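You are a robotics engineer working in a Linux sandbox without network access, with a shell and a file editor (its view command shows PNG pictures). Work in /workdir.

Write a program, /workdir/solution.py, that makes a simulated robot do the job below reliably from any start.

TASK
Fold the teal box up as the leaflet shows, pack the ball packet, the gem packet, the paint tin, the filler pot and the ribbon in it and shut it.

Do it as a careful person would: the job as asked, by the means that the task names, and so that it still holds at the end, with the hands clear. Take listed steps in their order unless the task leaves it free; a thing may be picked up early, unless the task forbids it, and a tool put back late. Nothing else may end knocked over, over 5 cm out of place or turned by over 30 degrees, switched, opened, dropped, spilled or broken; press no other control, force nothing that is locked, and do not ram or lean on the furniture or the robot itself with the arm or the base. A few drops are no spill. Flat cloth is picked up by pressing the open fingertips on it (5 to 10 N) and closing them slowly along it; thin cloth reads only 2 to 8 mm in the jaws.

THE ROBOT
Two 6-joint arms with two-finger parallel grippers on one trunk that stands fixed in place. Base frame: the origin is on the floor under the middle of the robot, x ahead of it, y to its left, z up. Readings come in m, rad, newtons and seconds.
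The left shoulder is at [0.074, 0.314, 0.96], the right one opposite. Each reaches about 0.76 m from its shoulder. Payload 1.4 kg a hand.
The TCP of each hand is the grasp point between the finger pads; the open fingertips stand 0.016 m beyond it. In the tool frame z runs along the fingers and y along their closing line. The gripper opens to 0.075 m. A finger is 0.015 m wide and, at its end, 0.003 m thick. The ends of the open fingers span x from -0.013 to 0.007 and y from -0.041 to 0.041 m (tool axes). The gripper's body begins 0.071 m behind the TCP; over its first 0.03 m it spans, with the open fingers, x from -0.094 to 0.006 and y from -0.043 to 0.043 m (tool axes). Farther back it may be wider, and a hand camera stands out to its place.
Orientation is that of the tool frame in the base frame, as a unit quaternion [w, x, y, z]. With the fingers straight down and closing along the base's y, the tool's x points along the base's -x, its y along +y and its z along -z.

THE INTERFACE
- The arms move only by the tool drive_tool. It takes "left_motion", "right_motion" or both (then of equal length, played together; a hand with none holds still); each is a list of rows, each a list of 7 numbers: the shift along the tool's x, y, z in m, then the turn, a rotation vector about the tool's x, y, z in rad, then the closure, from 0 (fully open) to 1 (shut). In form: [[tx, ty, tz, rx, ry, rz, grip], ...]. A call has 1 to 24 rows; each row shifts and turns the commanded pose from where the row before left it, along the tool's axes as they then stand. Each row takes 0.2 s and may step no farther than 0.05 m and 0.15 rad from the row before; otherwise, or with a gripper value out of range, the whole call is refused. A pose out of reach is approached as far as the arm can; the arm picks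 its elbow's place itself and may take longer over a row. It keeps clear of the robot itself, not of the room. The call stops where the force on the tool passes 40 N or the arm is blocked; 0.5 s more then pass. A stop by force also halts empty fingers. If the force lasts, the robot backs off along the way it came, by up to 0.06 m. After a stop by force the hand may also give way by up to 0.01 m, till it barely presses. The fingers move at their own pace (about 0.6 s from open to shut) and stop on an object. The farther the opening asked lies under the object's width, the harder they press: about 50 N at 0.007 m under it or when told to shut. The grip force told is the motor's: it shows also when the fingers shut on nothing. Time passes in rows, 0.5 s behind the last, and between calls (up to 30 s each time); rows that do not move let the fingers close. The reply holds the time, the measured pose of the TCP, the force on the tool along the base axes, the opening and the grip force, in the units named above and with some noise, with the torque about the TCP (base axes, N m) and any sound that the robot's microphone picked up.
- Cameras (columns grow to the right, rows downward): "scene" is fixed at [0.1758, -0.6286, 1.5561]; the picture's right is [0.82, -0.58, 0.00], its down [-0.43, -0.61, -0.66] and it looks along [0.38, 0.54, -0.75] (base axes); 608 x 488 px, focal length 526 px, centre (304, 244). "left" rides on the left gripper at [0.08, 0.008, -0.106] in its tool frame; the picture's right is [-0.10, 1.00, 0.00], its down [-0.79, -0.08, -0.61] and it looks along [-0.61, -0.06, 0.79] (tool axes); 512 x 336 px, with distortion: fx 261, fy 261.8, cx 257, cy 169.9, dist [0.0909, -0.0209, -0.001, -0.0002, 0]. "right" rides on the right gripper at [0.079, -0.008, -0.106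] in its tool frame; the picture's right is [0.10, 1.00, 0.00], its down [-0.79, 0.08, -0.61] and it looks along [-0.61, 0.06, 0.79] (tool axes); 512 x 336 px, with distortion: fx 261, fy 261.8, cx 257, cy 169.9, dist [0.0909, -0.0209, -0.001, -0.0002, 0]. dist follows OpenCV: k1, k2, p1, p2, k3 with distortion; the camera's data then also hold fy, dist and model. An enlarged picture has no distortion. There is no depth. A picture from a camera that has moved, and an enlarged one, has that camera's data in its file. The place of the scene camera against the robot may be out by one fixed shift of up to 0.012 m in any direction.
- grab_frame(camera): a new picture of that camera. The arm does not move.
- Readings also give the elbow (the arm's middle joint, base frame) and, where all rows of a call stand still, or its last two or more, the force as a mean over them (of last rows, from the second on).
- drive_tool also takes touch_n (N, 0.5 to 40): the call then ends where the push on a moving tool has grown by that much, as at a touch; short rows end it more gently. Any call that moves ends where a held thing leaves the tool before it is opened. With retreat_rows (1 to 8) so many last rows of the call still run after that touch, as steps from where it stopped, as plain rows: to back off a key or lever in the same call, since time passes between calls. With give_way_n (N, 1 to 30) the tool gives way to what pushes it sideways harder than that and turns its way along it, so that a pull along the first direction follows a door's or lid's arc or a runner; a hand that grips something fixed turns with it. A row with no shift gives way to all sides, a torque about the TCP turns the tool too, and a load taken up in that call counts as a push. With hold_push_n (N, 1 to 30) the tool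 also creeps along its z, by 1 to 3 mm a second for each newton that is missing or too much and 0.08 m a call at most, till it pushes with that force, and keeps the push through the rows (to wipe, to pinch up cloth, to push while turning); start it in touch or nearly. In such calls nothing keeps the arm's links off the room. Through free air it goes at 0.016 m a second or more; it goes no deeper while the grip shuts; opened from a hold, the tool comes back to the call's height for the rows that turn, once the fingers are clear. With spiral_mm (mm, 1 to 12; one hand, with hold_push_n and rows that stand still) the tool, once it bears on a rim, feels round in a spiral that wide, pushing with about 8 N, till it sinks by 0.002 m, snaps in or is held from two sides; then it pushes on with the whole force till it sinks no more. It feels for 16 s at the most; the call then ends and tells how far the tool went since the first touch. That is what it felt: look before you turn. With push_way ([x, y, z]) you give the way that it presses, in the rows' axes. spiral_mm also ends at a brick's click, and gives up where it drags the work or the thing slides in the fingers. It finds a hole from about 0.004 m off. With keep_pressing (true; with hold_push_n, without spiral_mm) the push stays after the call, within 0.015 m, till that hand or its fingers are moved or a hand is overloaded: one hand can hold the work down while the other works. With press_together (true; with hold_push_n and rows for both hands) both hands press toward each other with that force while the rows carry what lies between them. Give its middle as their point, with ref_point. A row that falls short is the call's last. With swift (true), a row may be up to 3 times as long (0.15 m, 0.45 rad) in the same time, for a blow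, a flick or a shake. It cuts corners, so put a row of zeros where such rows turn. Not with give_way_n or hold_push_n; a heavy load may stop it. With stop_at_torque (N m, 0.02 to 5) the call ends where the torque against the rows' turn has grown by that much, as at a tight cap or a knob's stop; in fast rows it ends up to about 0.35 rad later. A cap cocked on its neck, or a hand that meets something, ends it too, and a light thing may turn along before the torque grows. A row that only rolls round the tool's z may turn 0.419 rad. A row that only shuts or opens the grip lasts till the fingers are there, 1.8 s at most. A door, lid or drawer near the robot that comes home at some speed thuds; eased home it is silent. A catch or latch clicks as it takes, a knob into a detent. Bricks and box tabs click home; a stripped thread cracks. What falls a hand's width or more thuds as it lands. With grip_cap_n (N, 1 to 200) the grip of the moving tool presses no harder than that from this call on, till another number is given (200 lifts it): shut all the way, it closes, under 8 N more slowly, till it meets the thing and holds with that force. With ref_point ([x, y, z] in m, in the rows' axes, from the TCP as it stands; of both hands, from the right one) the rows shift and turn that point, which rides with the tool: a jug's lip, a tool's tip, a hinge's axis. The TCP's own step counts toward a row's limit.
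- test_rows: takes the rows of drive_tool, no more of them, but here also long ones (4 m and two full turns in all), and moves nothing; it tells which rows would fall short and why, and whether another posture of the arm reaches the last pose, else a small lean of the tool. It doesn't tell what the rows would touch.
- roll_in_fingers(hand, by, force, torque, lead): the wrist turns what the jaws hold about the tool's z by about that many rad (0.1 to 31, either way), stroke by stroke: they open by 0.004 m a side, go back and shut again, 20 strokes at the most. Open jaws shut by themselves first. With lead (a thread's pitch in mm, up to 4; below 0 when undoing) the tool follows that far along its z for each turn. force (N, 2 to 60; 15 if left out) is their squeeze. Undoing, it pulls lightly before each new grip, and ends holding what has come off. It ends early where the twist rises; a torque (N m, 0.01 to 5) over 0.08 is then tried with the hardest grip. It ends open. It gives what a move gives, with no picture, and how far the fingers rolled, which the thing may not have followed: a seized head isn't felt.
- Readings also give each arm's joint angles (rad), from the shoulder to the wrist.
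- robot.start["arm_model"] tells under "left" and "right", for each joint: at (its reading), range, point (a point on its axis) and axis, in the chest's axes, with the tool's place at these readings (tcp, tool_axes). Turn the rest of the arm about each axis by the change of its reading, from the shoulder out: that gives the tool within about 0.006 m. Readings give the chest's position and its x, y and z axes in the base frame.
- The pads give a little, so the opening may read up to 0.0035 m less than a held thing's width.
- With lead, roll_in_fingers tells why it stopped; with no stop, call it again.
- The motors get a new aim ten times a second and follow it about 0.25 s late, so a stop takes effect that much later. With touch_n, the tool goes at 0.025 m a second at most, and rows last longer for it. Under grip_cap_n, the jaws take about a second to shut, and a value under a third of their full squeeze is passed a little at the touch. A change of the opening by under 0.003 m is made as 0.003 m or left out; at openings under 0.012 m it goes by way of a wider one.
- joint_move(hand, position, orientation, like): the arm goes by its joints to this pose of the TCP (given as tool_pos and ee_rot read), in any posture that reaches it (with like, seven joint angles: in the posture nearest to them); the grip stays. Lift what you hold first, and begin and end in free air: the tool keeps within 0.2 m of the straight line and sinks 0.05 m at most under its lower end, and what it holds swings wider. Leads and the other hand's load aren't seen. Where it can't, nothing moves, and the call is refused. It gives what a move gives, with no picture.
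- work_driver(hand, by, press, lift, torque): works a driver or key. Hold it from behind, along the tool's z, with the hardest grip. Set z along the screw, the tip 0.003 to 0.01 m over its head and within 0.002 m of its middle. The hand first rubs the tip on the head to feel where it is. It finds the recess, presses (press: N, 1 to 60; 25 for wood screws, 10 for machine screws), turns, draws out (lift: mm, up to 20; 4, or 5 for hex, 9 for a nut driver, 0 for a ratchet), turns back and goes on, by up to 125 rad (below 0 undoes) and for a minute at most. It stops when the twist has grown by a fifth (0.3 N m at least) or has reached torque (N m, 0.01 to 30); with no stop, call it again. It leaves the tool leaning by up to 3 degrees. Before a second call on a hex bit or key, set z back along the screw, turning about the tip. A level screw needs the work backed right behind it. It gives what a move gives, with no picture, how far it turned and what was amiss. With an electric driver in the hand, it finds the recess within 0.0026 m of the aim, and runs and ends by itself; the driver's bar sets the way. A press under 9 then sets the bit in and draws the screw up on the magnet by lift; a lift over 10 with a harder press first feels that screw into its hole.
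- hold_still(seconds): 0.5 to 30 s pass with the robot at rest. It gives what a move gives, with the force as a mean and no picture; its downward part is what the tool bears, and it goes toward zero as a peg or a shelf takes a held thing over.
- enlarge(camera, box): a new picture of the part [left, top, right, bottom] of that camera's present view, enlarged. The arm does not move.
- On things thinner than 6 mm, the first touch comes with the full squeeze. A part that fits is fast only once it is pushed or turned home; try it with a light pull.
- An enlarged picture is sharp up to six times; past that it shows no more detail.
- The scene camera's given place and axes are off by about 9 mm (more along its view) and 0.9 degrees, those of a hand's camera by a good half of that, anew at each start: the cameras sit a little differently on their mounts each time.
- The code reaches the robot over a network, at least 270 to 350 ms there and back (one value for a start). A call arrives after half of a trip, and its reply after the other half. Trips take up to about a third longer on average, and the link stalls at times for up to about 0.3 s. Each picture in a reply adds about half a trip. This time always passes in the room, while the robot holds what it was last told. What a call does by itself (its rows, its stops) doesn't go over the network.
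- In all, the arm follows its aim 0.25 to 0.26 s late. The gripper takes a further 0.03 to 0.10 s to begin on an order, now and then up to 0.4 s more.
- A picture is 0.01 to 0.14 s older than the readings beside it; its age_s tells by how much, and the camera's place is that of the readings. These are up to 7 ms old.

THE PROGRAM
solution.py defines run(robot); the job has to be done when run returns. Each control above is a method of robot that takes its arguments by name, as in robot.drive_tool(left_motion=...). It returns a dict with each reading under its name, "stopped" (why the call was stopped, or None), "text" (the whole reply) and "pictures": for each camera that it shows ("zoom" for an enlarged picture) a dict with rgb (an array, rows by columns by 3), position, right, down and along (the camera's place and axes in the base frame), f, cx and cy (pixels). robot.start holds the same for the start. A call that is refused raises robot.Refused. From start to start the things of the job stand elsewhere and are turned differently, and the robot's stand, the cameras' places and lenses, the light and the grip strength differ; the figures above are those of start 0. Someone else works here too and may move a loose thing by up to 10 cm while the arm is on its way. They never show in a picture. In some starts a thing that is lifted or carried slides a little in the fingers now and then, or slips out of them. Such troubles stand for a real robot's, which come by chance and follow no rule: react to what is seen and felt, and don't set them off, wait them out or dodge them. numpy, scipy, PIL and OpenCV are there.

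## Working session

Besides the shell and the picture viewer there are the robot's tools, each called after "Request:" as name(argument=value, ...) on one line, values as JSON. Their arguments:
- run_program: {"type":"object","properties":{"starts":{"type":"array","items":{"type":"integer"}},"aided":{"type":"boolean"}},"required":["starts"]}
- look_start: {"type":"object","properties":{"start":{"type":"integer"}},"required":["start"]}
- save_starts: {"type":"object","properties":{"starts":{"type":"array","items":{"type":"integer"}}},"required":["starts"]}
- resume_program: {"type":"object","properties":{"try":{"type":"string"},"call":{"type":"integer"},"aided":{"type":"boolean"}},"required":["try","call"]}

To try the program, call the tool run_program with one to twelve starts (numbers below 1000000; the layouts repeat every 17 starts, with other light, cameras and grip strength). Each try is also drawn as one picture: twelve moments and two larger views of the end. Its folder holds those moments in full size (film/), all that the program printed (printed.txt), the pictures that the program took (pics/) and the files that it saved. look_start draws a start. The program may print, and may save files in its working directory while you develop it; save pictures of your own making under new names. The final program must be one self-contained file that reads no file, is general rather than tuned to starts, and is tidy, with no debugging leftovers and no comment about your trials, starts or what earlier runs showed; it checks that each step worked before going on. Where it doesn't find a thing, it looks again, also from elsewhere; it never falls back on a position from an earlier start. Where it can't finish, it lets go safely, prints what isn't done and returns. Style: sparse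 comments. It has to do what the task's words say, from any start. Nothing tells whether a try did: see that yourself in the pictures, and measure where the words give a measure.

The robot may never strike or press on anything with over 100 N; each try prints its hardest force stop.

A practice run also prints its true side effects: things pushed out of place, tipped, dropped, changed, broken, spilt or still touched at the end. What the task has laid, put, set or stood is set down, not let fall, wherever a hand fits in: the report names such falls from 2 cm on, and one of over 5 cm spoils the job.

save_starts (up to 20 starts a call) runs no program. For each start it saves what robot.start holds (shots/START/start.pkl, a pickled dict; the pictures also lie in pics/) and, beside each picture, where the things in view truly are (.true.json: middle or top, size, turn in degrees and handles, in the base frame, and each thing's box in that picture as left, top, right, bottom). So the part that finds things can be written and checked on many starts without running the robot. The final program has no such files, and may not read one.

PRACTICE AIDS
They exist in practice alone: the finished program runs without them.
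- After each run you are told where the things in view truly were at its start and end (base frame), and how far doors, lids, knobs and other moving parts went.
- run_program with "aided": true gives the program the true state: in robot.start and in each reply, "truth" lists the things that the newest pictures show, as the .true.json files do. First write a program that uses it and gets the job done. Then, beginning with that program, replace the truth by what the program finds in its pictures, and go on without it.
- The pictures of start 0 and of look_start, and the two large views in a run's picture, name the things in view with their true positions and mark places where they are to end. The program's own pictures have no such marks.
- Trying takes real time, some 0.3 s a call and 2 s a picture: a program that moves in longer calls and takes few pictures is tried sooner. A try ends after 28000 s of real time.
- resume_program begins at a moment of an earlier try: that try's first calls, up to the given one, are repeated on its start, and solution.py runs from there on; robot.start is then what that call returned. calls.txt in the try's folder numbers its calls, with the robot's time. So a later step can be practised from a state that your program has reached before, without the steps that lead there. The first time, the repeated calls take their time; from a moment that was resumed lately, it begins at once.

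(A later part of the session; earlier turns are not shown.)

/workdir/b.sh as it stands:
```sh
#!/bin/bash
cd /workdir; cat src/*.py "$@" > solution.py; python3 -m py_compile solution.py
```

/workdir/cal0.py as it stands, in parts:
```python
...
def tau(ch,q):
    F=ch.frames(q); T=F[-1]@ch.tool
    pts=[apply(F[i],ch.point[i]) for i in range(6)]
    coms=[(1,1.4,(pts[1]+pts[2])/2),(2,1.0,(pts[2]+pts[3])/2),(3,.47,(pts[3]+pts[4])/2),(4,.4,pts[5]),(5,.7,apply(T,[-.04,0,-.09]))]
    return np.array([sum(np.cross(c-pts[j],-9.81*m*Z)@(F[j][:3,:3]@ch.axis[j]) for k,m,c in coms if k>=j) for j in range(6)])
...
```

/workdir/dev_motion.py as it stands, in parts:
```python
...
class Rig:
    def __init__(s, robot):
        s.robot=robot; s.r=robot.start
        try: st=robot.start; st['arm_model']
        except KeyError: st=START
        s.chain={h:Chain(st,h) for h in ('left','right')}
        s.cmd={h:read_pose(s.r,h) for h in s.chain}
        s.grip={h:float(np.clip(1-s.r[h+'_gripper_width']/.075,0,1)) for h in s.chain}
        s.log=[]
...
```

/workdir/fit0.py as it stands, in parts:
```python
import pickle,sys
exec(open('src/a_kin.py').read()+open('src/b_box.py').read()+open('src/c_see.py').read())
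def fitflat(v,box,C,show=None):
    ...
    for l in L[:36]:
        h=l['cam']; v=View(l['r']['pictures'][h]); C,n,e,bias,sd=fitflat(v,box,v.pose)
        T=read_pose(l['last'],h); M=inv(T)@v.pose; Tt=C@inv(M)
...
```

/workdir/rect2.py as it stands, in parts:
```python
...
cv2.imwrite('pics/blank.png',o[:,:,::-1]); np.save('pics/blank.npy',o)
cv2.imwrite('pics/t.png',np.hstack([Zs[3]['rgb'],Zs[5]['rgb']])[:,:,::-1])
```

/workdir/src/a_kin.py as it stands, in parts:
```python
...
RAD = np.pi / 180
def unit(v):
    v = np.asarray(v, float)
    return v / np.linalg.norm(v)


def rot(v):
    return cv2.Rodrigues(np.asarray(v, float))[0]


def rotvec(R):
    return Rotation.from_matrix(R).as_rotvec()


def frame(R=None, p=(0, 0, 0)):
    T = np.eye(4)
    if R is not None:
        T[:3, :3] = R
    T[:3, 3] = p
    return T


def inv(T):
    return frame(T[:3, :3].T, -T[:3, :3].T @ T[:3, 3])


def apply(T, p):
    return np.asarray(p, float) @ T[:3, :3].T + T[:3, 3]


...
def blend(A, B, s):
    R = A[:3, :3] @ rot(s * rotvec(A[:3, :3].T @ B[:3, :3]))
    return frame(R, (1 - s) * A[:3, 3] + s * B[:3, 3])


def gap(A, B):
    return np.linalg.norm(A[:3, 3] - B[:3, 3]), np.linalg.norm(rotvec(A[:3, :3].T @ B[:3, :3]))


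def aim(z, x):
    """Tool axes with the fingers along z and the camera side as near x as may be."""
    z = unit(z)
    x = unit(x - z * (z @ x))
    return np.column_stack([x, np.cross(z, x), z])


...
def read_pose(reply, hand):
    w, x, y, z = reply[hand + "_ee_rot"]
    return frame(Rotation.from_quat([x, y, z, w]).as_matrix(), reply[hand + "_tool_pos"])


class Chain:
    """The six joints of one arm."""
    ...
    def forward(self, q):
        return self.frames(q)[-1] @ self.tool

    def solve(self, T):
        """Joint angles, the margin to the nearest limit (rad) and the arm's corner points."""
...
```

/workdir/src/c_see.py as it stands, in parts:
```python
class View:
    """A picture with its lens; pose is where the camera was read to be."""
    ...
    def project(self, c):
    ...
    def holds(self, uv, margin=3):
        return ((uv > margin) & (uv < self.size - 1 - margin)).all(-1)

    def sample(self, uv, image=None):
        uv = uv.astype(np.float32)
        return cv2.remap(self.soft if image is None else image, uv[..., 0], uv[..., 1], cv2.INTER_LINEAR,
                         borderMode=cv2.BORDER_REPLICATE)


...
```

```bash
cd /workdir; cat > cal1.py <<'E'
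exec(open('cal0.py').read().split("for run in")[0])
for run in ['004_start7','004_start5']:
  D=pickle.load(open(f'runs/{run}/log.pkl','rb')); O=pickle.load(open(f'runs/{run}/fit.pkl','rb'))
  for h in('right','left'):
    ch=Chain(D['start'],h); o=[x for x in O if x['h']==h and x['e']<.3 and x['n']>80]
    M=o[0]['M']; 
    for i,x in enumerate(o): x['tau']=tau(ch,x['q']); x['dir']=np.sign(x['q']-o[i-1]['q'])
    for mode in ('base','base sag', 'base sag dir','tcp'):
        def res(p):
            r=[]
            for x in o:
                dq=p[:6].copy()
                if 'sag' in mode: dq+=p[12:18]*x['tau']
                if 'dir' in mode: dq+=p[18:24]*x['dir']
                T=ch.forward(x['q']+dq)@inv(ch.forward(x['q']))@x['T']
                if mode=='tcp': T[:3,3]=x['T'][:3,3]
                C=frame(None,p[24:27])@T@M@frame(rot(p[9:12]),p[6:9]); 
                tip=apply(inv(M),[0,0,.016]); w=x['sd'][:3].max()*1e3+.5
                r+=list((apply(C,tip)-apply(x['C'],tip))*1e3/w)+list(rotvec(C[:3,:3].T@x['C'][:3,:3])*200/w)
            return np.r_[r,p[:6]/.1*.4,p[6:9]/.02*.4,p[9:12]/.01*.4,p[12:24]/.02*.4,p[24:]/.05*.4]
        f=least_squares(res,np.zeros(27),loss='soft_l1'); r=f.fun[:-27].reshape(-1,6)*np.array([x['sd'][:3].max()*1e3+.5 for x in o])[:,None]
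        print(run,h,mode,'rms',np.sqrt((r**2).mean(0)),'dq',f.x[:6]/RAD,'M',f.x[6:9]*1e3,f.x[9:12]/RAD,'B',f.x[24:]*1e3, *(['sag',f.x[12:18]/RAD] if 'sag' in mode else []),*([f.x[18:24]/RAD] if 'dir' in mode else []))
E
python3 cal1.py
```

```text
004_start7 right base rms [1.43 1.31 1.27 1.52 1.67 0.58] dq [ 0.48 -0.71  0.95 -1.09  2.3   0.82] M [-1.76  1.31  0.63] [ 0.28 -0.17 -0.12] B [-0.6   4.29 -1.5 ]
004_start7 right base sag rms [1.32 1.27 1.17 1.35 1.63 0.62] dq [ 0.49 -2.07  0.73 -0.05  2.34  0.83] M [-2.14  0.77  1.36] [ 0.28 -0.12 -0.08] B [-0.53  4.62 -5.08] sag [ 0.    0.11 -0.05  1.04  0.12 -0.31]
004_start7 right base sag dir rms [1.25 1.26 1.13 1.39 1.6  0.54] dq [ 0.55 -2.18  0.67  0.08  2.35  0.89] M [-2.31  0.72  1.46] [ 0.24 -0.11 -0.07] B [-0.29  4.43 -5.57] sag [-0.    0.11 -0.04  0.93 -0.06 -0.26] [ 0.01  0.03 -0.   -0.07 -0.06 -0.1 ]
004_start7 right tcp rms [2.02 1.4  2.34 1.52 1.65 0.6 ] dq [ 0.59 -0.29 -0.29 -0.29  2.35  0.93] M [-2.99  0.88  0.61] [ 0.28 -0.13 -0.1 ] B [-0.34  1.79 -1.44]
004_start7 left base rms [1.19 1.39 1.63 1.13 1.48 1.17] dq [0.63 1.44 0.05 0.82 2.31 1.48] M [-5.68  2.26 -5.44] [-0.41 -0.33 -0.25] B [7.33 4.14 6.03]
004_start7 left base sag rms [1.1  1.42 1.49 1.19 1.01 1.01] dq [ 0.31 -0.27 -0.97  1.99  2.1   1.18] M [-5.64  1.03 -3.07] [-0.3  -0.23 -0.17] B [ 4.96  3.59 -0.88] sag [ 0.    0.09 -0.    1.26  0.51  0.27]
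004_start7 left base sag dir rms [1.07 1.3  1.51 1.18 1.02 1.  ] dq [ 0.33 -0.25 -0.7   1.86  2.12  1.21] M [-5.63  1.25 -3.43] [-0.31 -0.23 -0.18] B [ 5.14  3.41 -0.66] sag [-0.    0.09 -0.03  1.26  0.5   0.21] [-0.04 -0.    0.02  0.04 -0.03 -0.04]
004_start7 left tcp rms [1.13 2.01 2.33 1.17 1.49 1.14] dq [0.56 0.77 0.77 0.77 2.38 1.4 ] M [-5.44  0.29 -4.19] [-0.42 -0.37 -0.29] B [ 3.79  9.84 -3.34]
004_start5 right base rms [1.43 0.81 1.58 1.44 1.71 0.77] dq [ 0.04 -1.31  1.94 -6.78  0.69 -0.49] M [-0.29  0.46 -4.28] [-0.07 -0.04 -0.06] B [-20.21   4.22   1.01]
004_start5 right base sag rms [1.39 0.81 1.56 1.34 1.72 0.75] dq [ 0.07 -2.61  1.96 -6.01  0.79 -0.46] M [-0.6   0.21 -3.74] [-0.04  0.08  0.03] B [-19.95   4.4   -1.49] sag [-0.    0.11 -0.06  0.84  0.26  0.01]
004_start5 right base sag dir rms [1.32 0.84 1.57 1.31 1.71 0.73] dq [ 0.15 -2.61  1.6  -5.76  0.77 -0.39] M [-0.8   0.13 -3.63] [-0.15  0.06  0.02] B [-20.22   4.05  -2.25] sag [ 0.    0.11 -0.02  0.66 -0.01 -0.01] [-0.05  0.03  0.04 -0.06 -0.1   0.01]
004_start5 right tcp rms [2.6  5.18 3.66 1.46 1.67 0.73] dq [ 0.39 -2.04 -2.04 -2.04  0.63 -0.16] M [ -3.67   9.86 -12.54] [-0.1  -0.09 -0.09] B [ -6.15   5.31 -17.25]
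004_start5 left base rms [2.12 1.2  2.14 2.07 2.03 1.43] dq [ 0.45 -0.49  0.05 -1.28  0.34  1.64] M [-0.59 -0.66 -1.93] [ 0.08 -0.54 -0.4 ] B [-4.7   2.97 -4.3 ]
004_start5 left base sag rms [2.13 1.1  1.84 1.97 1.83 1.36] dq [ 0.51 -4.48  2.77  0.17  0.36  1.72] M [-0.53 -1.18 -0.2 ] [ 0.22 -0.56 -0.4 ] B [ -3.25   1.42 -16.06] sag [ 0.    0.21 -0.6   1.33  0.88  0.08]
004_start5 left base sag dir rms [2.17 0.93 1.83 1.96 1.73 1.38] dq [ 0.59 -2.82  2.   -0.59  0.41  1.77] M [-0.48 -1.41 -1.24] [ 0.21 -0.58 -0.44] B [-4.08  3.6  -9.96] sag [-0.    0.16 -0.51  1.27  0.89 -0.05] [-0.1  -0.06 -0.04  0.    0.02  0.01]
004_start5 left tcp rms [2.1  1.11 2.67 2.05 2.01 1.43] dq [ 0.55 -0.58 -0.58 -0.58  0.41  1.71] M [-1.36  0.99 -2.47] [ 0.07 -0.57 -0.45] B [-4.54 -3.07 -1.63]
```

```bash
cd /workdir
cat > ortho.py <<'E'
import pickle,json
exec(open('src/a_kin.py').read()+open('src/b_box.py').read()+open('src/c_see.py').read())
s=300
ys,xs=np.meshgrid(.5-np.arange(int(1.25*s))/s,.95-np.arange(int(.85*s))/s)
T=[]
for i in range(17):
    st=pickle.load(open(f'shots/{i}/start.pkl','rb')); v=View(st['pictures']['scene'])
    uv=v.project(apply(inv(v.pose),np.stack([xs,ys,0*xs+.74],-1))); im=v.sample(uv,v.rgb).copy(); im[~v.holds(uv,0)]=0
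    for x in(.2,.4,.6,.8): cv2.line(im,(0,int((.95-x)*s)),(999,int((.95-x)*s)),(255,0,0),1)
    for y in(-.3,0,.3): cv2.line(im,(int((.5-y)*s),0),(int((.5-y)*s),999),(255,0,0),1)
    cv2.putText(im,str(i),(5,22),0,.8,(255,255,0),2); T.append(im)
T+=[T[0]*0]*3
cv2.imwrite('pics/t.png',np.vstack([np.hstack(T[i*5:i*5+5]) for i in range(4)])[:,:,::-1])
E
python3 ortho.py
```

```text
(no output)
```

View /workdir/pics/t.png

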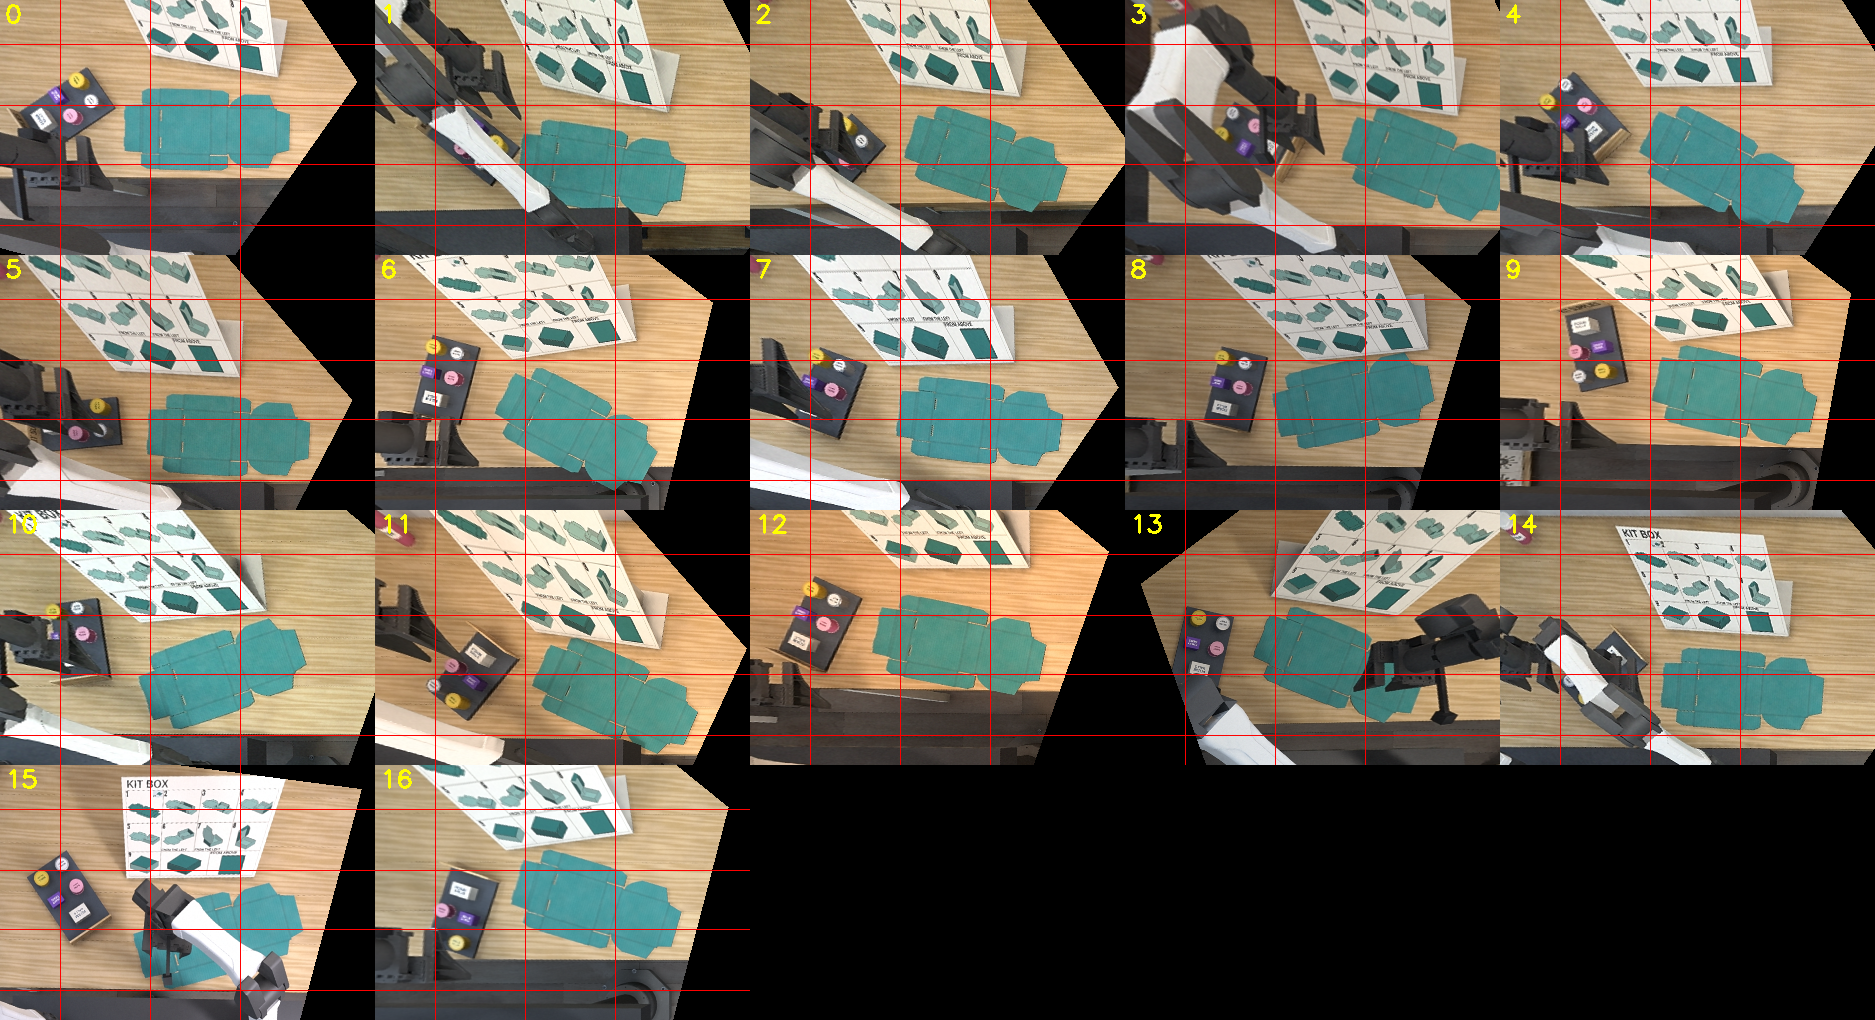

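```bash
cd /workdir
cat > src/d_arm.py <<'E'


HANDS = ("left", "right")
OPENING = 0.075
TIP = 0.016


class Arm:
    """Maps between the pose that the motors read and the pose that the hand truly has."""

    # joint offsets, base shift, camera shift and turn, give of shoulder and wrist under weight
    PRIOR = np.r_[np.zeros(15), 0.11 * RAD, 1.0 * RAD]
    SPREAD = np.r_[0.02, 0.04, 0.04, 0.08, 0.04, 0.03, [0.015] * 3, [0.004] * 3, [0.007] * 3, 0.04 * RAD, 0.4 * RAD]

    def __init__(self, start, hand):
        self.hand = hand
        self.chain = Chain(start, hand)
        self.base = self.chain.point[0]
        self.mount = inv(read_pose(start, hand)) @ View(start["pictures"][hand]).pose
        self.errors = self.PRIOR.copy()
        self.errors[[1, 3]] = -0.02, 0.01

    def joint_error(self, T, e):
        shoulder, elbow, knuckle, wrist = self.chain.solve(T)[2]
        radial = unit((wrist - self.base) * [1, 1, 0])
        masses = np.array([1.4, 1.0, 0.47, 0.4, 0.7]) * 9.81
        reach = np.array([(shoulder + elbow) / 2, (elbow + knuckle) / 2, (knuckle + wrist) / 2, wrist,
                          apply(T, [-0.04, 0, -0.09])]) @ radial
        dq = e[:6].copy()
        dq[1] += e[15] * masses @ (reach - shoulder @ radial)
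        dq[3] += e[16] * masses[2:] @ (reach[2:] - knuckle @ radial)
        return dq

    def true(self, read, e=None):
        e = self.errors if e is None else e
        q = self.chain.solve(read)[0]
        bent = self.chain.forward(q + self.joint_error(read, e)) @ inv(self.chain.forward(q))
        return frame(None, e[6:9]) @ bent @ read

    def to_read(self, T):
        read = T
        for _ in range(3):
            read = read @ inv(self.true(read)) @ T
        return read

    def camera(self, view, e=None):
        e = self.errors if e is None else e
        return self.true(view.pose @ inv(self.mount), e) @ self.mount @ frame(rot(e[12:15]), e[9:12])

    def radial(self, p):
        return unit((p - self.base) * [1, 1, 0])
E
cat > cal2.py <<'E'
import pickle,sys,glob
for f in sorted(glob.glob('src/*.py')): exec(open(f).read())
np.set_printoptions(suppress=True,linewidth=200,precision=2)
out={}
for run in ['004_start7','004_start5']:
  D=pickle.load(open(f'runs/{run}/log.pkl','rb')); O=pickle.load(open(f'runs/{run}/fit.pkl','rb'))
  for x,l in zip(O,D['log']): x['v']=View(l['r']['pictures'][l['cam']]); x['w']=l['last'][l['cam']+'_gripper_width']
  for h in('right','left'):
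    A=Arm(D['start'],h); o=[x for x in O if x['h']==h and x['e']<.3 and x['n']>80]
    tip=apply(inv(A.mount),[0,0,.016])
    def res(p):
        r=[]
        for x in o:
            C=A.camera(x['v'],p); w=x['sd'][:3].max()*1e3+.5
            r+=list((apply(C,tip)-apply(x['C'],tip))*1e3/w)+list(rotvec(C[:3,:3].T@x['C'][:3,:3])*200/w)
        return np.r_[r,(p-A.PRIOR)/A.SPREAD*.6]
    f=least_squares(res,A.errors,loss='soft_l1',x_scale=A.SPREAD); r=f.fun[:-17].reshape(-1,6)*np.array([x['sd'][:3].max()*1e3+.5 for x in o])[:,None]
    print(run,h,np.sqrt((r**2).mean(0)),f.x[:6]/RAD,f.x[6:12]*1e3,f.x[12:]/RAD); out[run[4:],h]=f.x.round(5).tolist()
    A.errors=f.x; M=A.mount@frame(rot(f.x[12:15]),f.x[9:12])
    x=o[0]; im=np.median([np.asarray(y['v'].rgb) for y in o if y['w']>.07],0).astype('u1')
    big=cv2.resize(im[110:190,160:370],None,fx=6,fy=6,interpolation=cv2.INTER_CUBIC)
    for P in [(xx,yy,.016) for xx in(-.003,.003) for yy in(-.0405,-.0375,.0375,.0405)]:
        u=x['v'].project(apply(inv(M),P)); cv2.circle(big,tuple(((u-[160,110]+.5)*6).astype(int)),3,(255,0,0),-1)
    out.setdefault('im',[]).append(big[30:330])
cv2.imwrite('pics/t.png',np.vstack(out.pop('im'))[:,:,::-1])
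open('dev_cal.py','w').write('CAL='+repr(out)+'\n')
E
python3 cal2.py
```

```text
004_start7 right [1.38 1.45 1.19 1.36 1.53 0.62] [ 0.47 -2.04  0.72 -0.17  2.34  0.76] [-0.27  5.01 -3.45 -1.84  0.39  2.58] [ 0.26 -0.13  0.    0.11  1.  ]
004_start7 left [0.97 1.3  1.52 1.15 0.94 1.07] [ 0.38 -0.37 -0.19  1.47  2.14  1.14] [ 5.59  3.26  1.81 -5.56  1.8  -2.85] [-0.3  -0.15 -0.07  0.09  1.29]
004_start5 right [1.03 0.67 1.56 1.25 1.75 0.73] [ 0.04 -2.53  1.65 -5.85  0.67 -0.43] [-20.08   4.41  -1.42  -0.96  -0.01  -3.1 ] [-0.22 -0.01 -0.01  0.11  0.89]
004_start5 left [2.29 1.21 1.96 2.02 1.72 1.29] [ 0.52 -2.02 -0.37 -0.71  0.32  1.5 ] [-4.93  3.64 -7.74 -0.95 -0.62 -0.11] [ 0.07 -0.3  -0.31  0.11  0.96]
```

View /workdir/pics/t.png

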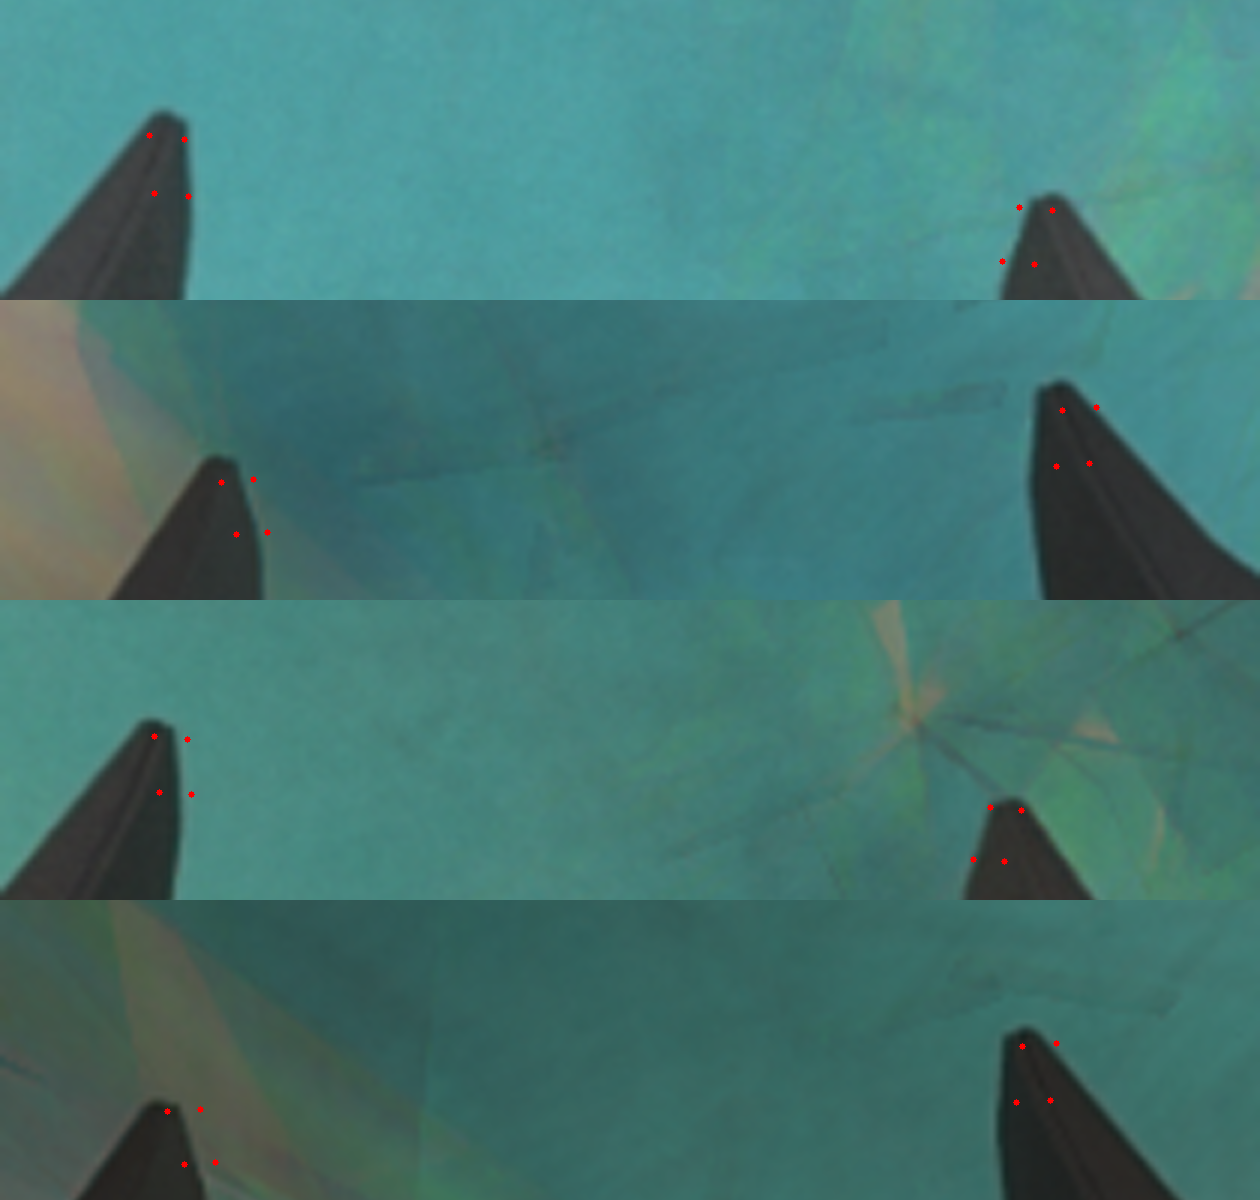

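```bash
cd /workdir; cat > dev_motion.py <<'E'
import pickle, time
np.set_printoptions(suppress=True,linewidth=200,precision=1)
TN={'right side':'near','left side':'far','right front ear':'near front ear','left front ear':'far front ear','right back ear':'near back ear','left back ear':'far back ear','front wall':'front','wall top':'top','inner wall':'inner','back wall':'back','lid':'lid','lid flap':'flap','right lid wing':'near wing','left lid wing':'far wing'}
def tipT(R,p,off=(0,0,TIP)): return frame(R,p-R@np.array(off))
class Rig:
    def __init__(s, robot, n=7):
        s.robot=robot; s.r=robot.start
        s.arm={h:Arm(START,h) for h in HANDS}
        for h in HANDS: s.arm[h].errors=np.array(CAL[f'start{n}',h])
        s.cmd={h:read_pose(s.r,h) for h in HANDS}
        s.grip={h:float(np.clip(1-s.r[h+'_gripper_width']/.075,0,1).round(1)) for h in HANDS}
        s.log=[]; s.T={}; s.upd(s.r); s.n=0
    def upd(s,r):
        for t in r.get('truth',[]): s.T[t['name']]=t
        s.seen={TN[t['name'][9:]]:t['now'] for t in r.get('truth',[]) if t['name'][9:] in TN}
    def box(s):
        b=s.T['teal box']; return Box(*b['centre'][:2],(b['yaw']-180)*RAD,{v:s.T['teal box '+k]['now']*RAD for k,v in TN.items() if 'teal box '+k in s.T})
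    def pose(s,h): return s.arm[h].true(read_pose(s.r,h))
    def tip(s,h): return apply(s.pose(h),[0,0,TIP])
    def say(s,tag,h,B):
        b=s.T['teal box']
        print(tag,'#%d'%s.n,'tip',apply(inv(B),s.tip(h))*1e3,'F',s.r[h+'_ft_force'],'box',b['centre'],b['yaw'],b['tilt'],{k:int(v) for k,v in s.seen.items() if abs(v)>.9})
    def move(s,h,Ts,grip=None,v=.15,w=.7,**kw):
        if grip is not None: s.grip[h]=grip
        if isinstance(Ts,np.ndarray): Ts=[Ts]
        P=[];A=s.arm[h].true(s.cmd[h])
        for B in Ts:
            d,a=gap(A,B); n=max(1,int(np.ceil(max(d/(v*.2),a/(w*.2)))))
            P+=[s.arm[h].to_read(blend(A,B,(i+1)/n)) for i in range(n)]; A=B
        m=min(s.arm[h].chain.solve(T)[1] for T in P)
        if m<.02: print('margin',h,round(m,2))
        for i in range(0,len(P),24):
            rows=[]
            for B in P[i:i+24]:
                D=inv(s.cmd[h])@B; rows.append([*map(float,D[:3,3]),*map(float,rotvec(D[:3,:3])),s.grip[h]]); s.cmd[h]=B
            s.r=s.robot.drive_tool(**{h+'_motion':rows},**kw); s.upd(s.r); s.n+=1
            odd=[l for l in s.r['text'].split('\n') if not l.startswith(('left_','right_','t:','chest','left joints','right joints'))]
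            if odd: print('  !',' | '.join(odd)[:260])
            if s.r['stopped'] or 'out of reach' in s.r['text']:
                s.cmd[h]=read_pose(s.r,h); break
        return s.r
    def here(s,h): return s.arm[h].true(s.cmd[h])
    def snap(s,cam,tag='',box=None):
        r=s.robot.enlarge(camera=cam,box=box) if box else s.robot.grab_frame(camera=cam)
        s.upd(r); s.n+=1
        s.log.append(dict(tag=tag,cam=cam,r=r,last={k:v for k,v in s.r.items() if k!='pictures'},cmd=dict(s.cmd)))
        return r
    def zoom(s,p,half=.16,tag=''):
        v=View(START['pictures']['scene']); c=apply(inv(v.pose),p); u,w=v.project(c); k=v.f[0]/c[2]*half
        return s.snap('scene',tag,[int(max(0,u-k*1.25)),int(max(0,w-k)),int(min(608,u+k*1.25)),int(min(488,w+k))])
    def save(s):
        pickle.dump(dict(start=s.robot.start,log=s.log),open('log.pkl','wb'))
E
cat > mkstart.py <<'E'
import pickle,sys,numpy as np
s=pickle.load(open(f'shots/{sys.argv[1]}/start.pkl','rb'))
d={k:v for k,v in s.items() if k not in('pictures','text','truth')}
P={c:{k:(np.asarray(v).tolist() if k!='rgb' else list(v.shape)) for k,v in p.items()} for c,p in s['pictures'].items()}
open('dev_start.py','w').write(f'START={d!r}\nSTART["pictures"]={P!r}\nfor p in START["pictures"].values(): p["rgb"]=np.zeros(p["rgb"],"u1")\n')
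E
python3 mkstart.py 7
cat > sheet.py <<'E'
import sys,glob,cv2,numpy as np,os
run=sorted(glob.glob('/workdir/runs/*'+(sys.argv[1] if len(sys.argv)>1 and sys.argv[1]!='-' else '')+'*'))[-1]
fs=sorted(f for f in glob.glob(run+'/pics/*.png') if not os.path.basename(f).startswith('000'))
if len(sys.argv)>2 and sys.argv[2]!='-': fs=[f for f in fs if any(k in os.path.basename(f) for k in sys.argv[2].split(','))]
if len(sys.argv)>3: fs=eval('fs['+sys.argv[3]+']')
W=int(sys.argv[4]) if len(sys.argv)>4 else 400; H=int(W*.8); C=1600//W
T=[]
for f in fs:
    im=cv2.imread(f); k=min(W/im.shape[1],H/im.shape[0]); im=cv2.resize(im,None,fx=k,fy=k,interpolation=cv2.INTER_AREA if k<1 else cv2.INTER_CUBIC)
    b=np.zeros((H,W,3),'u1'); b[:im.shape[0],:im.shape[1]]=im[:H,:W]; b=(255*(b/255.)**.8).astype('u1'); cv2.putText(b,os.path.basename(f)[:-4],(3,14),0,.5,(0,255,255),1); T.append(b)
C=min(C,len(T))
while len(T)%C: T.append(T[0]*0)
cv2.imwrite('/workdir/pics/t.png',np.vstack([np.hstack(T[i:i+C]) for i in range(0,len(T),C)])); print(run,len(fs))
E
cat > exp.py <<'E'
def run(robot):
    g=Rig(robot); B=g.box().pose; Rb=B[:3,:3]; P=lambda *p: apply(B,np.array(p)/1e3)
    RL=Rb@aim([.15,-.6,-1],[-.3,1,0])
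    RR=Rb@aim([.3,.15,-1],[0,-1,0])
    g.move('right',tipT(RR,P(-146,-30,60)),grip=1)
    g.move('left',[frame(aim(-Z,-X),[.35,.15,.98]),tipT(RL,P(10,50,30))],grip=1)
    g.move('left',tipT(RL,P(10,50,-15)),touch_n=4); g.say('L touch','left',B)
    g.move('left',g.here('left'),hold_push_n=8,keep_pressing=True); g.say('L press','left',B)
    g.move('right',tipT(RR,P(-146,-30,12)));g.say('R above','right',B)
    g.move('right',tipT(RR,P(-146,-30,-15)),touch_n=3,v=.01); g.say('R touch','right',B)
    z0=apply(inv(B),g.tip('right'))[2]*1e3
    g.zoom(P(-60,0,30)); g.snap('right')
    for x in(-140,-137,-134,-131):
        g.move('right',tipT(RR,P(x,-30,z0)),v=.02); g.say('in%d'%x,'right',B)
    g.snap('right')
    for a in(5,10,20,35):
        r=49.5; g.move('right',tipT(RR,P(-81.5-r*np.cos(a*RAD),-30,z0+r*np.sin(a*RAD))),v=.02); g.say('a%d'%a,'right',B)
    g.zoom(P(-60,0,30)); g.snap('right')
    for a in(50,70,90):
        r=45; g.move('right',tipT(RR,P(-81.5-r*np.cos(a*RAD)-4*np.sin(a*RAD),-30,r*np.sin(a*RAD)-4*np.cos(a*RAD))),v=.04); g.say('a%d'%a,'right',B)
    g.zoom(P(-60,0,30)); g.snap('right')
    RR2=Rb@aim([.5,.15,-1],[0,-1,0])
    for a in(90,110,130):
        r=42; g.move('right',tipT(RR2,P(-81.5-r*np.cos(a*RAD)-4*np.sin(a*RAD),-30,r*np.sin(a*RAD)-4*np.cos(a*RAD))),v=.04); g.say('a%d'%a,'right',B)
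        g.move('right',tipT(RR2,P(-135,-30,45)),v=.06); g.say('free','right',B)
    g.zoom(P(-60,0,30)); g.snap('right')
    g.r=robot.hold_still(seconds=10); g.upd(g.r); g.say('later','right',B)
E
./b.sh dev_cal.py dev_start.py dev_motion.py exp.py
```

```text
(no output)
```

Request:
run_program(starts=[7], aided=true)

```text
start 7: the program crashed; ended at 33 s after 26 calls; force stops 0; side effects: none; picture: runs/006_start7/film.png
truly, at the start (base frame, m): teal box middle [0.4, -0.177, 0.741], turned 173.0 degrees; ball packet middle [0.422, 0.274, 0.758], turned 70.0 degrees; teal box inside top [0.4, -0.179, 0.743], turned 173.0 degrees; gem packet middle [0.511, 0.283, 0.757], turned 70.0 degrees; paint tin middle [0.561, 0.179, 0.758], turned 70.0 degrees; filler pot middle [0.589, 0.254, 0.758], turned 70.0 degrees; ribbon middle [0.483, 0.208, 0.757], turned 70.0 degrees; teal box right front ear middle [0.306, -0.053, 0.741], turned to -0.0 degrees (shut 90.0, open 0.0); teal box right side middle [0.292, -0.165, 0.741], turned to -0.0 degrees (shut 90.0, open 0.0); teal box front wall middle [0.413, -0.065, 0.741], turned to -0.0 degrees (shut 90.0, open 0.0); teal box wall top middle [0.417, -0.035, 0.741], turned to -0.0 degrees (shut 90.0, open 0.0); teal box inner wall middle [0.42, -0.006, 0.741], turned to -0.0 degrees (shut 90.0, open 0.0); supplies board middle [0.486, 0.25, 0.758], turned 70.0 degrees; teal box right back ear middle [0.279, -0.276, 0.741], turned to 0.0 degrees (shut 90.0, open 0.0); teal box back wall middle [0.386, -0.29, 0.741], turned to -0.0 degrees (shut 90.0, open 0.0); teal box left front ear middle [0.52, -0.078, 0.741], turned to -0.0 degrees (shut 90.0, open 0.0)
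truly, at the end (base frame, m): teal box middle [0.4, -0.177, 0.741], turned 173.0 degrees; ball packet middle [0.422, 0.274, 0.758], turned 70.0 degrees; teal box inside top [0.4, -0.179, 0.743], turned 173.0 degrees; gem packet middle [0.511, 0.283, 0.757], turned 70.0 degrees; paint tin middle [0.561, 0.179, 0.758], turned 70.0 degrees; filler pot middle [0.589, 0.254, 0.758], turned 70.0 degrees; ribbon middle [0.483, 0.208, 0.757], turned 70.0 degrees; teal box right side middle [0.292, -0.165, 0.741], turned to -0.0 degrees (shut 90.0, open 0.0); teal box front wall middle [0.413, -0.065, 0.741], turned to -0.0 degrees (shut 90.0, open 0.0); teal box right back ear middle [0.279, -0.276, 0.741], turned to 0.0 degrees (shut 90.0, open 0.0); teal box wall top middle [0.417, -0.035, 0.741], turned to -0.0 degrees (shut 90.0, open 0.0); teal box left side middle [0.507, -0.19, 0.741], turned to -0.0 degrees (shut 90.0, open 0.0); teal box left front ear middle [0.52, -0.078, 0.741], turned to -0.0 degrees (shut 90.0, open 0.0); teal box inner wall middle [0.42, -0.006, 0.741], turned to -0.0 degrees (shut 90.0, open 0.0); teal box right front ear middle [0.306, -0.053, 0.741], turned to -0.0 degrees (shut 90.0, open 0.0); teal box back wall middle [0.386, -0.29, 0.741], turned to -0.0 degrees (shut 90.0, open 0.0)
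truly, parts that move: teal box right front ear turns from 90 (shut) to 0 (open) degrees: -0 at the start, -0 to -0 on the way, -0 at the end; teal box right side turns from 90 (shut) to 0 (open) degrees: -0 at the start, -0 to -0 on the way, -0 at the end; teal box front wall turns from 90 (shut) to 0 (open) degrees: -0 at the start, -0 to -0 on the way, -0 at the end; teal box wall top turns from 90 (shut) to 0 (open) degrees: -0 at the start, -0 to -0 on the way, -0 at the end; teal box inner wall turns from 90 (shut) to 0 (open) degrees: -0 at the start, -0 to -0 on the way, -0 at the end; teal box right back ear turns from 90 (shut) to 0 (open) degrees: 0 at the start, 0 to 0 on the way, 0 at the end; teal box back wall turns from 90 (shut) to 0 (open) degrees: -0 at the start, -0 to -0 on the way, -0 at the end; teal box left front ear turns from 90 (shut) to 0 (open) degrees: -0 at the start, -0 to -0 on the way, -0 at the end
e row's line, as far along as the tool got
R touch #6 tip [-146.5  -30.6    6.6] F [0.8, -1.1, -1.6] box [0.4, -0.177, 0.741] 173.0 0 {}
in-140 #9 tip [-139.6  -29.9    8.4] F [-1.4, -0.4, 0.7] box [0.4, -0.177, 0.741] 173.0 0 {}
in-137 #10 tip [-136.3  -29.1    8.5] F [-1.2, -0.6, -0.4] box [0.4, -0.177, 0.741] 173.0 0 {}
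in-134 #11 tip [-132.1  -29.7    8.8] F [-1.7, 0.5, 0.4] box [0.4, -0.177, 0.741] 173.0 0 {}
in-131 #12 tip [-129.1  -30.     8.8] F [-1.3, -0.3, 1.2] box [0.4, -0.177, 0.741] 173.0 0 {}
a5 #14 tip [-129.5  -29.6   12.3] F [1.2, 0.3, -0.2] box [0.4, -0.177, 0.741] 173.0 0 {}
a10 #15 tip [-130.3  -31.1   15.5] F [-1.4, 0.2, -1.4] box [0.4, -0.177, 0.741] 173.0 0 {}
a20 #16 tip [-127.3  -31.4   24.4] F [0.4, 0.6, -3.0] box [0.4, -0.177, 0.741] 173.0 0 {}
a35 #17 tip [-121.3  -32.    35.7] F [-0.7, 0.1, -0.8] box [0.4, -0.177, 0.741] 173.0 0 {}
a50 #20 tip [-112.3  -32.7   34.2] F [-1.2, -0.7, 1.8] box [0.4, -0.177, 0.741] 173.0 0 {}
a70 #21 tip [-99.6 -31.1  42.5] F [-1.7, -0.5, 0.0] box [0.4, -0.177, 0.741] 173.0 0 {}
a90 #22 tip [-84.3 -30.5  47.2] F [-2.0, -0.3, 0.2] box [0.4, -0.177, 0.741] 173.0 0 {}
a90 #25 tip [-84.  -29.8  44.9] F [2.1, 0.2, -0.5] box [0.4, -0.177, 0.741] 173.0 0 {}
free #26 tip [-115.9  -25.8   37.3] F [1.2, 0.4, -0.2] box [0.4, -0.177, 0.741] 173.0 0 {}
Traceback (most recent call last):
  File "solution.py", line 399, in run
    r=42; g.move('right',tipT(RR2,P(-81.5-r*np.cos(a*RAD)-4*np.sin(a*RAD),-30,r*np.sin(a*RAD)-4*np.cos(a*RAD))),v=.04); g.say('a%d'%a,'right',B)
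          ~~~~~~^^^^^^^^^^^^^^^^^^^^^^^^^^^^^^^^^^^^^^^^^^^^^^^^^^^^^^^^^^^^^^^^^^^^^^^^^^^^^^^^^^^^^^^^^^^^^^^^^^^^^^
  File "solution.py", line 358, in move
    D=inv(s.cmd[h])@B; rows.append([*map(float,D[:3,3]),*map(float,rotvec(D[:3,:3])),s.grip[h]]); s.cmd[h]=B
                                                                   ~~~~~~^^^^^^^^^^
  File "solution.py", line 20, in rotvec
    return Rotation.from_matrix(R).as_rotvec()
           ~~~~~~~~~~~~~~~~~~~~^^^
  File "scipy/spatial/transform/_rotation.pyx", line 1143, in scipy.spatial.transform._rotation.Rotation.from_matrix
ValueError: Non-positive determinant (left-handed or null coordinate frame) in rotation matrix 0: [[ 2.4 -1.6 -0.4]
 [-1.6  1.1  0.3]
 [-0.4  0.3  0.1]].
```

```bash
cd /workdir; python3 sheet.py; head -c 2500 $(ls -d runs/* | tail -1)/printed.txt
```

```text
/workdir/runs/006_start7 7
  ! stopped in row 1 (left hand): the force on the tool changed by as much as was asked; the commanded pose now lies on the row's line, as far along as the tool got
L touch #3 tip [10.3 53.9 31.3] F [-0.7, 0.9, 0.1] box [0.4, -0.177, 0.741] 173.0 0 {}
L press #4 tip [12.  49.6 33.7] F [6.2, -5.2, 0.0] box [0.4, -0.177, 0.741] 173.0 0 {}
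R above #5 tip [-145.   -28.9   13.4] F [-0.6, -0.6, 1.8] box [0.4, -0.177, 0.741] 173.0 0 {}
  ! stopped in row 4 (right hand): the force on the tool changed by as much as was asked; the commanded pose now lies on the row's line, as far along as the tool got
R touch #6 tip [-146.5  -30.6    6.6] F [0.8, -1.1, -1.6] box [0.4, -0.177, 0.741] 173.0 0 {}
in-140 #9 tip [-139.6  -29.9    8.4] F [-1.4, -0.4, 0.7] box [0.4, -0.177, 0.741] 173.0 0 {}
in-137 #10 tip [-136.3  -29.1    8.5] F [-1.2, -0.6, -0.4] box [0.4, -0.177, 0.741] 173.0 0 {}
in-134 #11 tip [-132.1  -29.7    8.8] F [-1.7, 0.5, 0.4] box [0.4, -0.177, 0.741] 173.0 0 {}
in-131 #12 tip [-129.1  -30.     8.8] F [-1.3, -0.3, 1.2] box [0.4, -0.177, 0.741] 173.0 0 {}
a5 #14 tip [-129.5  -29.6   12.3] F [1.2, 0.3, -0.2] box [0.4, -0.177, 0.741] 173.0 0 {}
a10 #15 tip [-130.3  -31.1   15.5] F [-1.4, 0.2, -1.4] box [0.4, -0.177, 0.741] 173.0 0 {}
a20 #16 tip [-127.3  -31.4   24.4] F [0.4, 0.6, -3.0] box [0.4, -0.177, 0.741] 173.0 0 {}
a35 #17 tip [-121.3  -32.    35.7] F [-0.7, 0.1, -0.8] box [0.4, -0.177, 0.741] 173.0 0 {}
a50 #20 tip [-112.3  -32.7   34.2] F [-1.2, -0.7, 1.8] box [0.4, -0.177, 0.741] 173.0 0 {}
a70 #21 tip [-99.6 -31.1  42.5] F [-1.7, -0.5, 0.0] box [0.4, -0.177, 0.741] 173.0 0 {}
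a90 #22 tip [-84.3 -30.5  47.2] F [-2.0, -0.3, 0.2] box [0.4, -0.177, 0.741] 173.0 0 {}
a90 #25 tip [-84.  -29.8  44.9] F [2.1, 0.2, -0.5] box [0.4, -0.177, 0.741] 173.0 0 {}
free #26 tip [-115.9  -25.8   37.3] F [1.2, 0.4, -0.2] box [0.4, -0.177, 0.741] 173.0 0 {}
Traceback (most recent call last):
  File "solution.py", line 399, in run
    r=42; g.move('right',tipT(RR2,P(-81.5-r*np.cos(a*RAD)-4*np.sin(a*RAD),-30,r*np.sin(a*RAD)-4*np.cos(a*RAD))),v=.04); g.say('a%d'%a,'right',B)
          ~~~~~~^^^^^^^^^^^^^^^^^^^^^^^^^^^^^^^^^^^^^^^^^^^^^^^^^^^^^^^^^^^^^^^^^^^^^^^^^^^^^^^^^^^^^^^^^^^^^^^^^^^^^^
  File "solution.py", line 358, in move
    D=inv(s.cmd[h])@B; rows.app
```

View /workdir/pics/t.png

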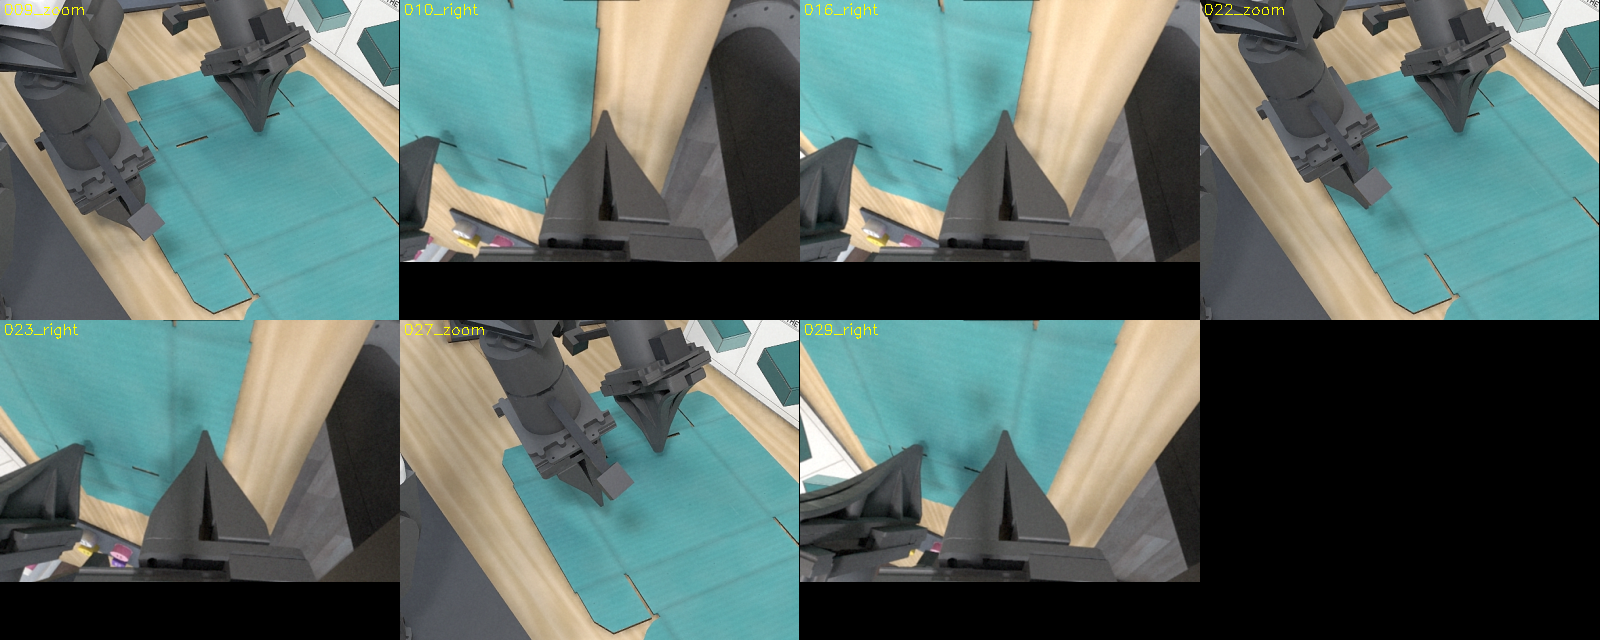

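```bash
cd /workdir
python3 - <<'E'
import re
s=open('/workdir/src/d_arm.py').read()
s=s.replace("""            read = read @ inv(self.true(read)) @ T
""","""            read = read @ inv(self.true(read)) @ T
            read[:3, :3] = aim(read[:3, 2], read[:3, 0])
""")
open('/workdir/src/d_arm.py','w').write(s)
s=open('/workdir/exp.py').read()
s=s.replace("""    g.move('left',tipT(RL,P(10,50,-15)),touch_n=4); g.say('L touch','left',B)
    g.move('left',g.here('left'),hold_push_n=8,keep_pressing=True); g.say('L press','left',B)
""","""    for z in (5,0,-5,-10): g.move('left',tipT(RL,P(10,50,z)),v=.04); g.say('L %d'%z,'left',B)
""").replace("""    g.move('right',tipT(RR,P(-146,-30,-15)),touch_n=3,v=.01); g.say('R touch','right',B)
    z0=apply(inv(B),g.tip('right'))[2]*1e3
""","""    for z in (3,0,-3,-6): g.move('right',tipT(RR,P(-146,-30,z)),v=.03); g.say('R %d'%z,'right',B)
    z0=apply(inv(B),g.tip('right'))[2]*1e3-1.5
""")
open('/workdir/exp.py','w').write(s)
s=open('/workdir/dev_motion.py').read()
s=s.replace("""'box',b['centre'],b['yaw'],b['tilt'],""","""*(['box',b['centre'],b['yaw'],b['tilt']] if s.lb!=(b['centre'],b['yaw'],b['tilt']) else []),""").replace("abs(v)>.9})","abs(v)>.9}); s.lb=(b['centre'],b['yaw'],b['tilt'])").replace("s.n=0","s.n=0; s.lb=0")
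s+='''
import sys,atexit
def quiet(f):
    def run(robot):
        import io,contextlib,traceback
        with open('out.txt','w') as o, contextlib.redirect_stdout(o):
            try: f(robot)
            except Exception: traceback.print_exc(file=o)
    return run
'''
open('/workdir/dev_motion.py','w').write(s)
E
sed -i '1i @quiet' exp.py; ./b.sh dev_cal.py dev_start.py dev_motion.py exp.py
cat > o.sh <<'E'
#!/bin/bash
cd /workdir; python3 sheet.py "$@"; cat $(ls -d runs/* | tail -1)/out.txt
E
chmod +x o.sh
```

```text
(no output)
```

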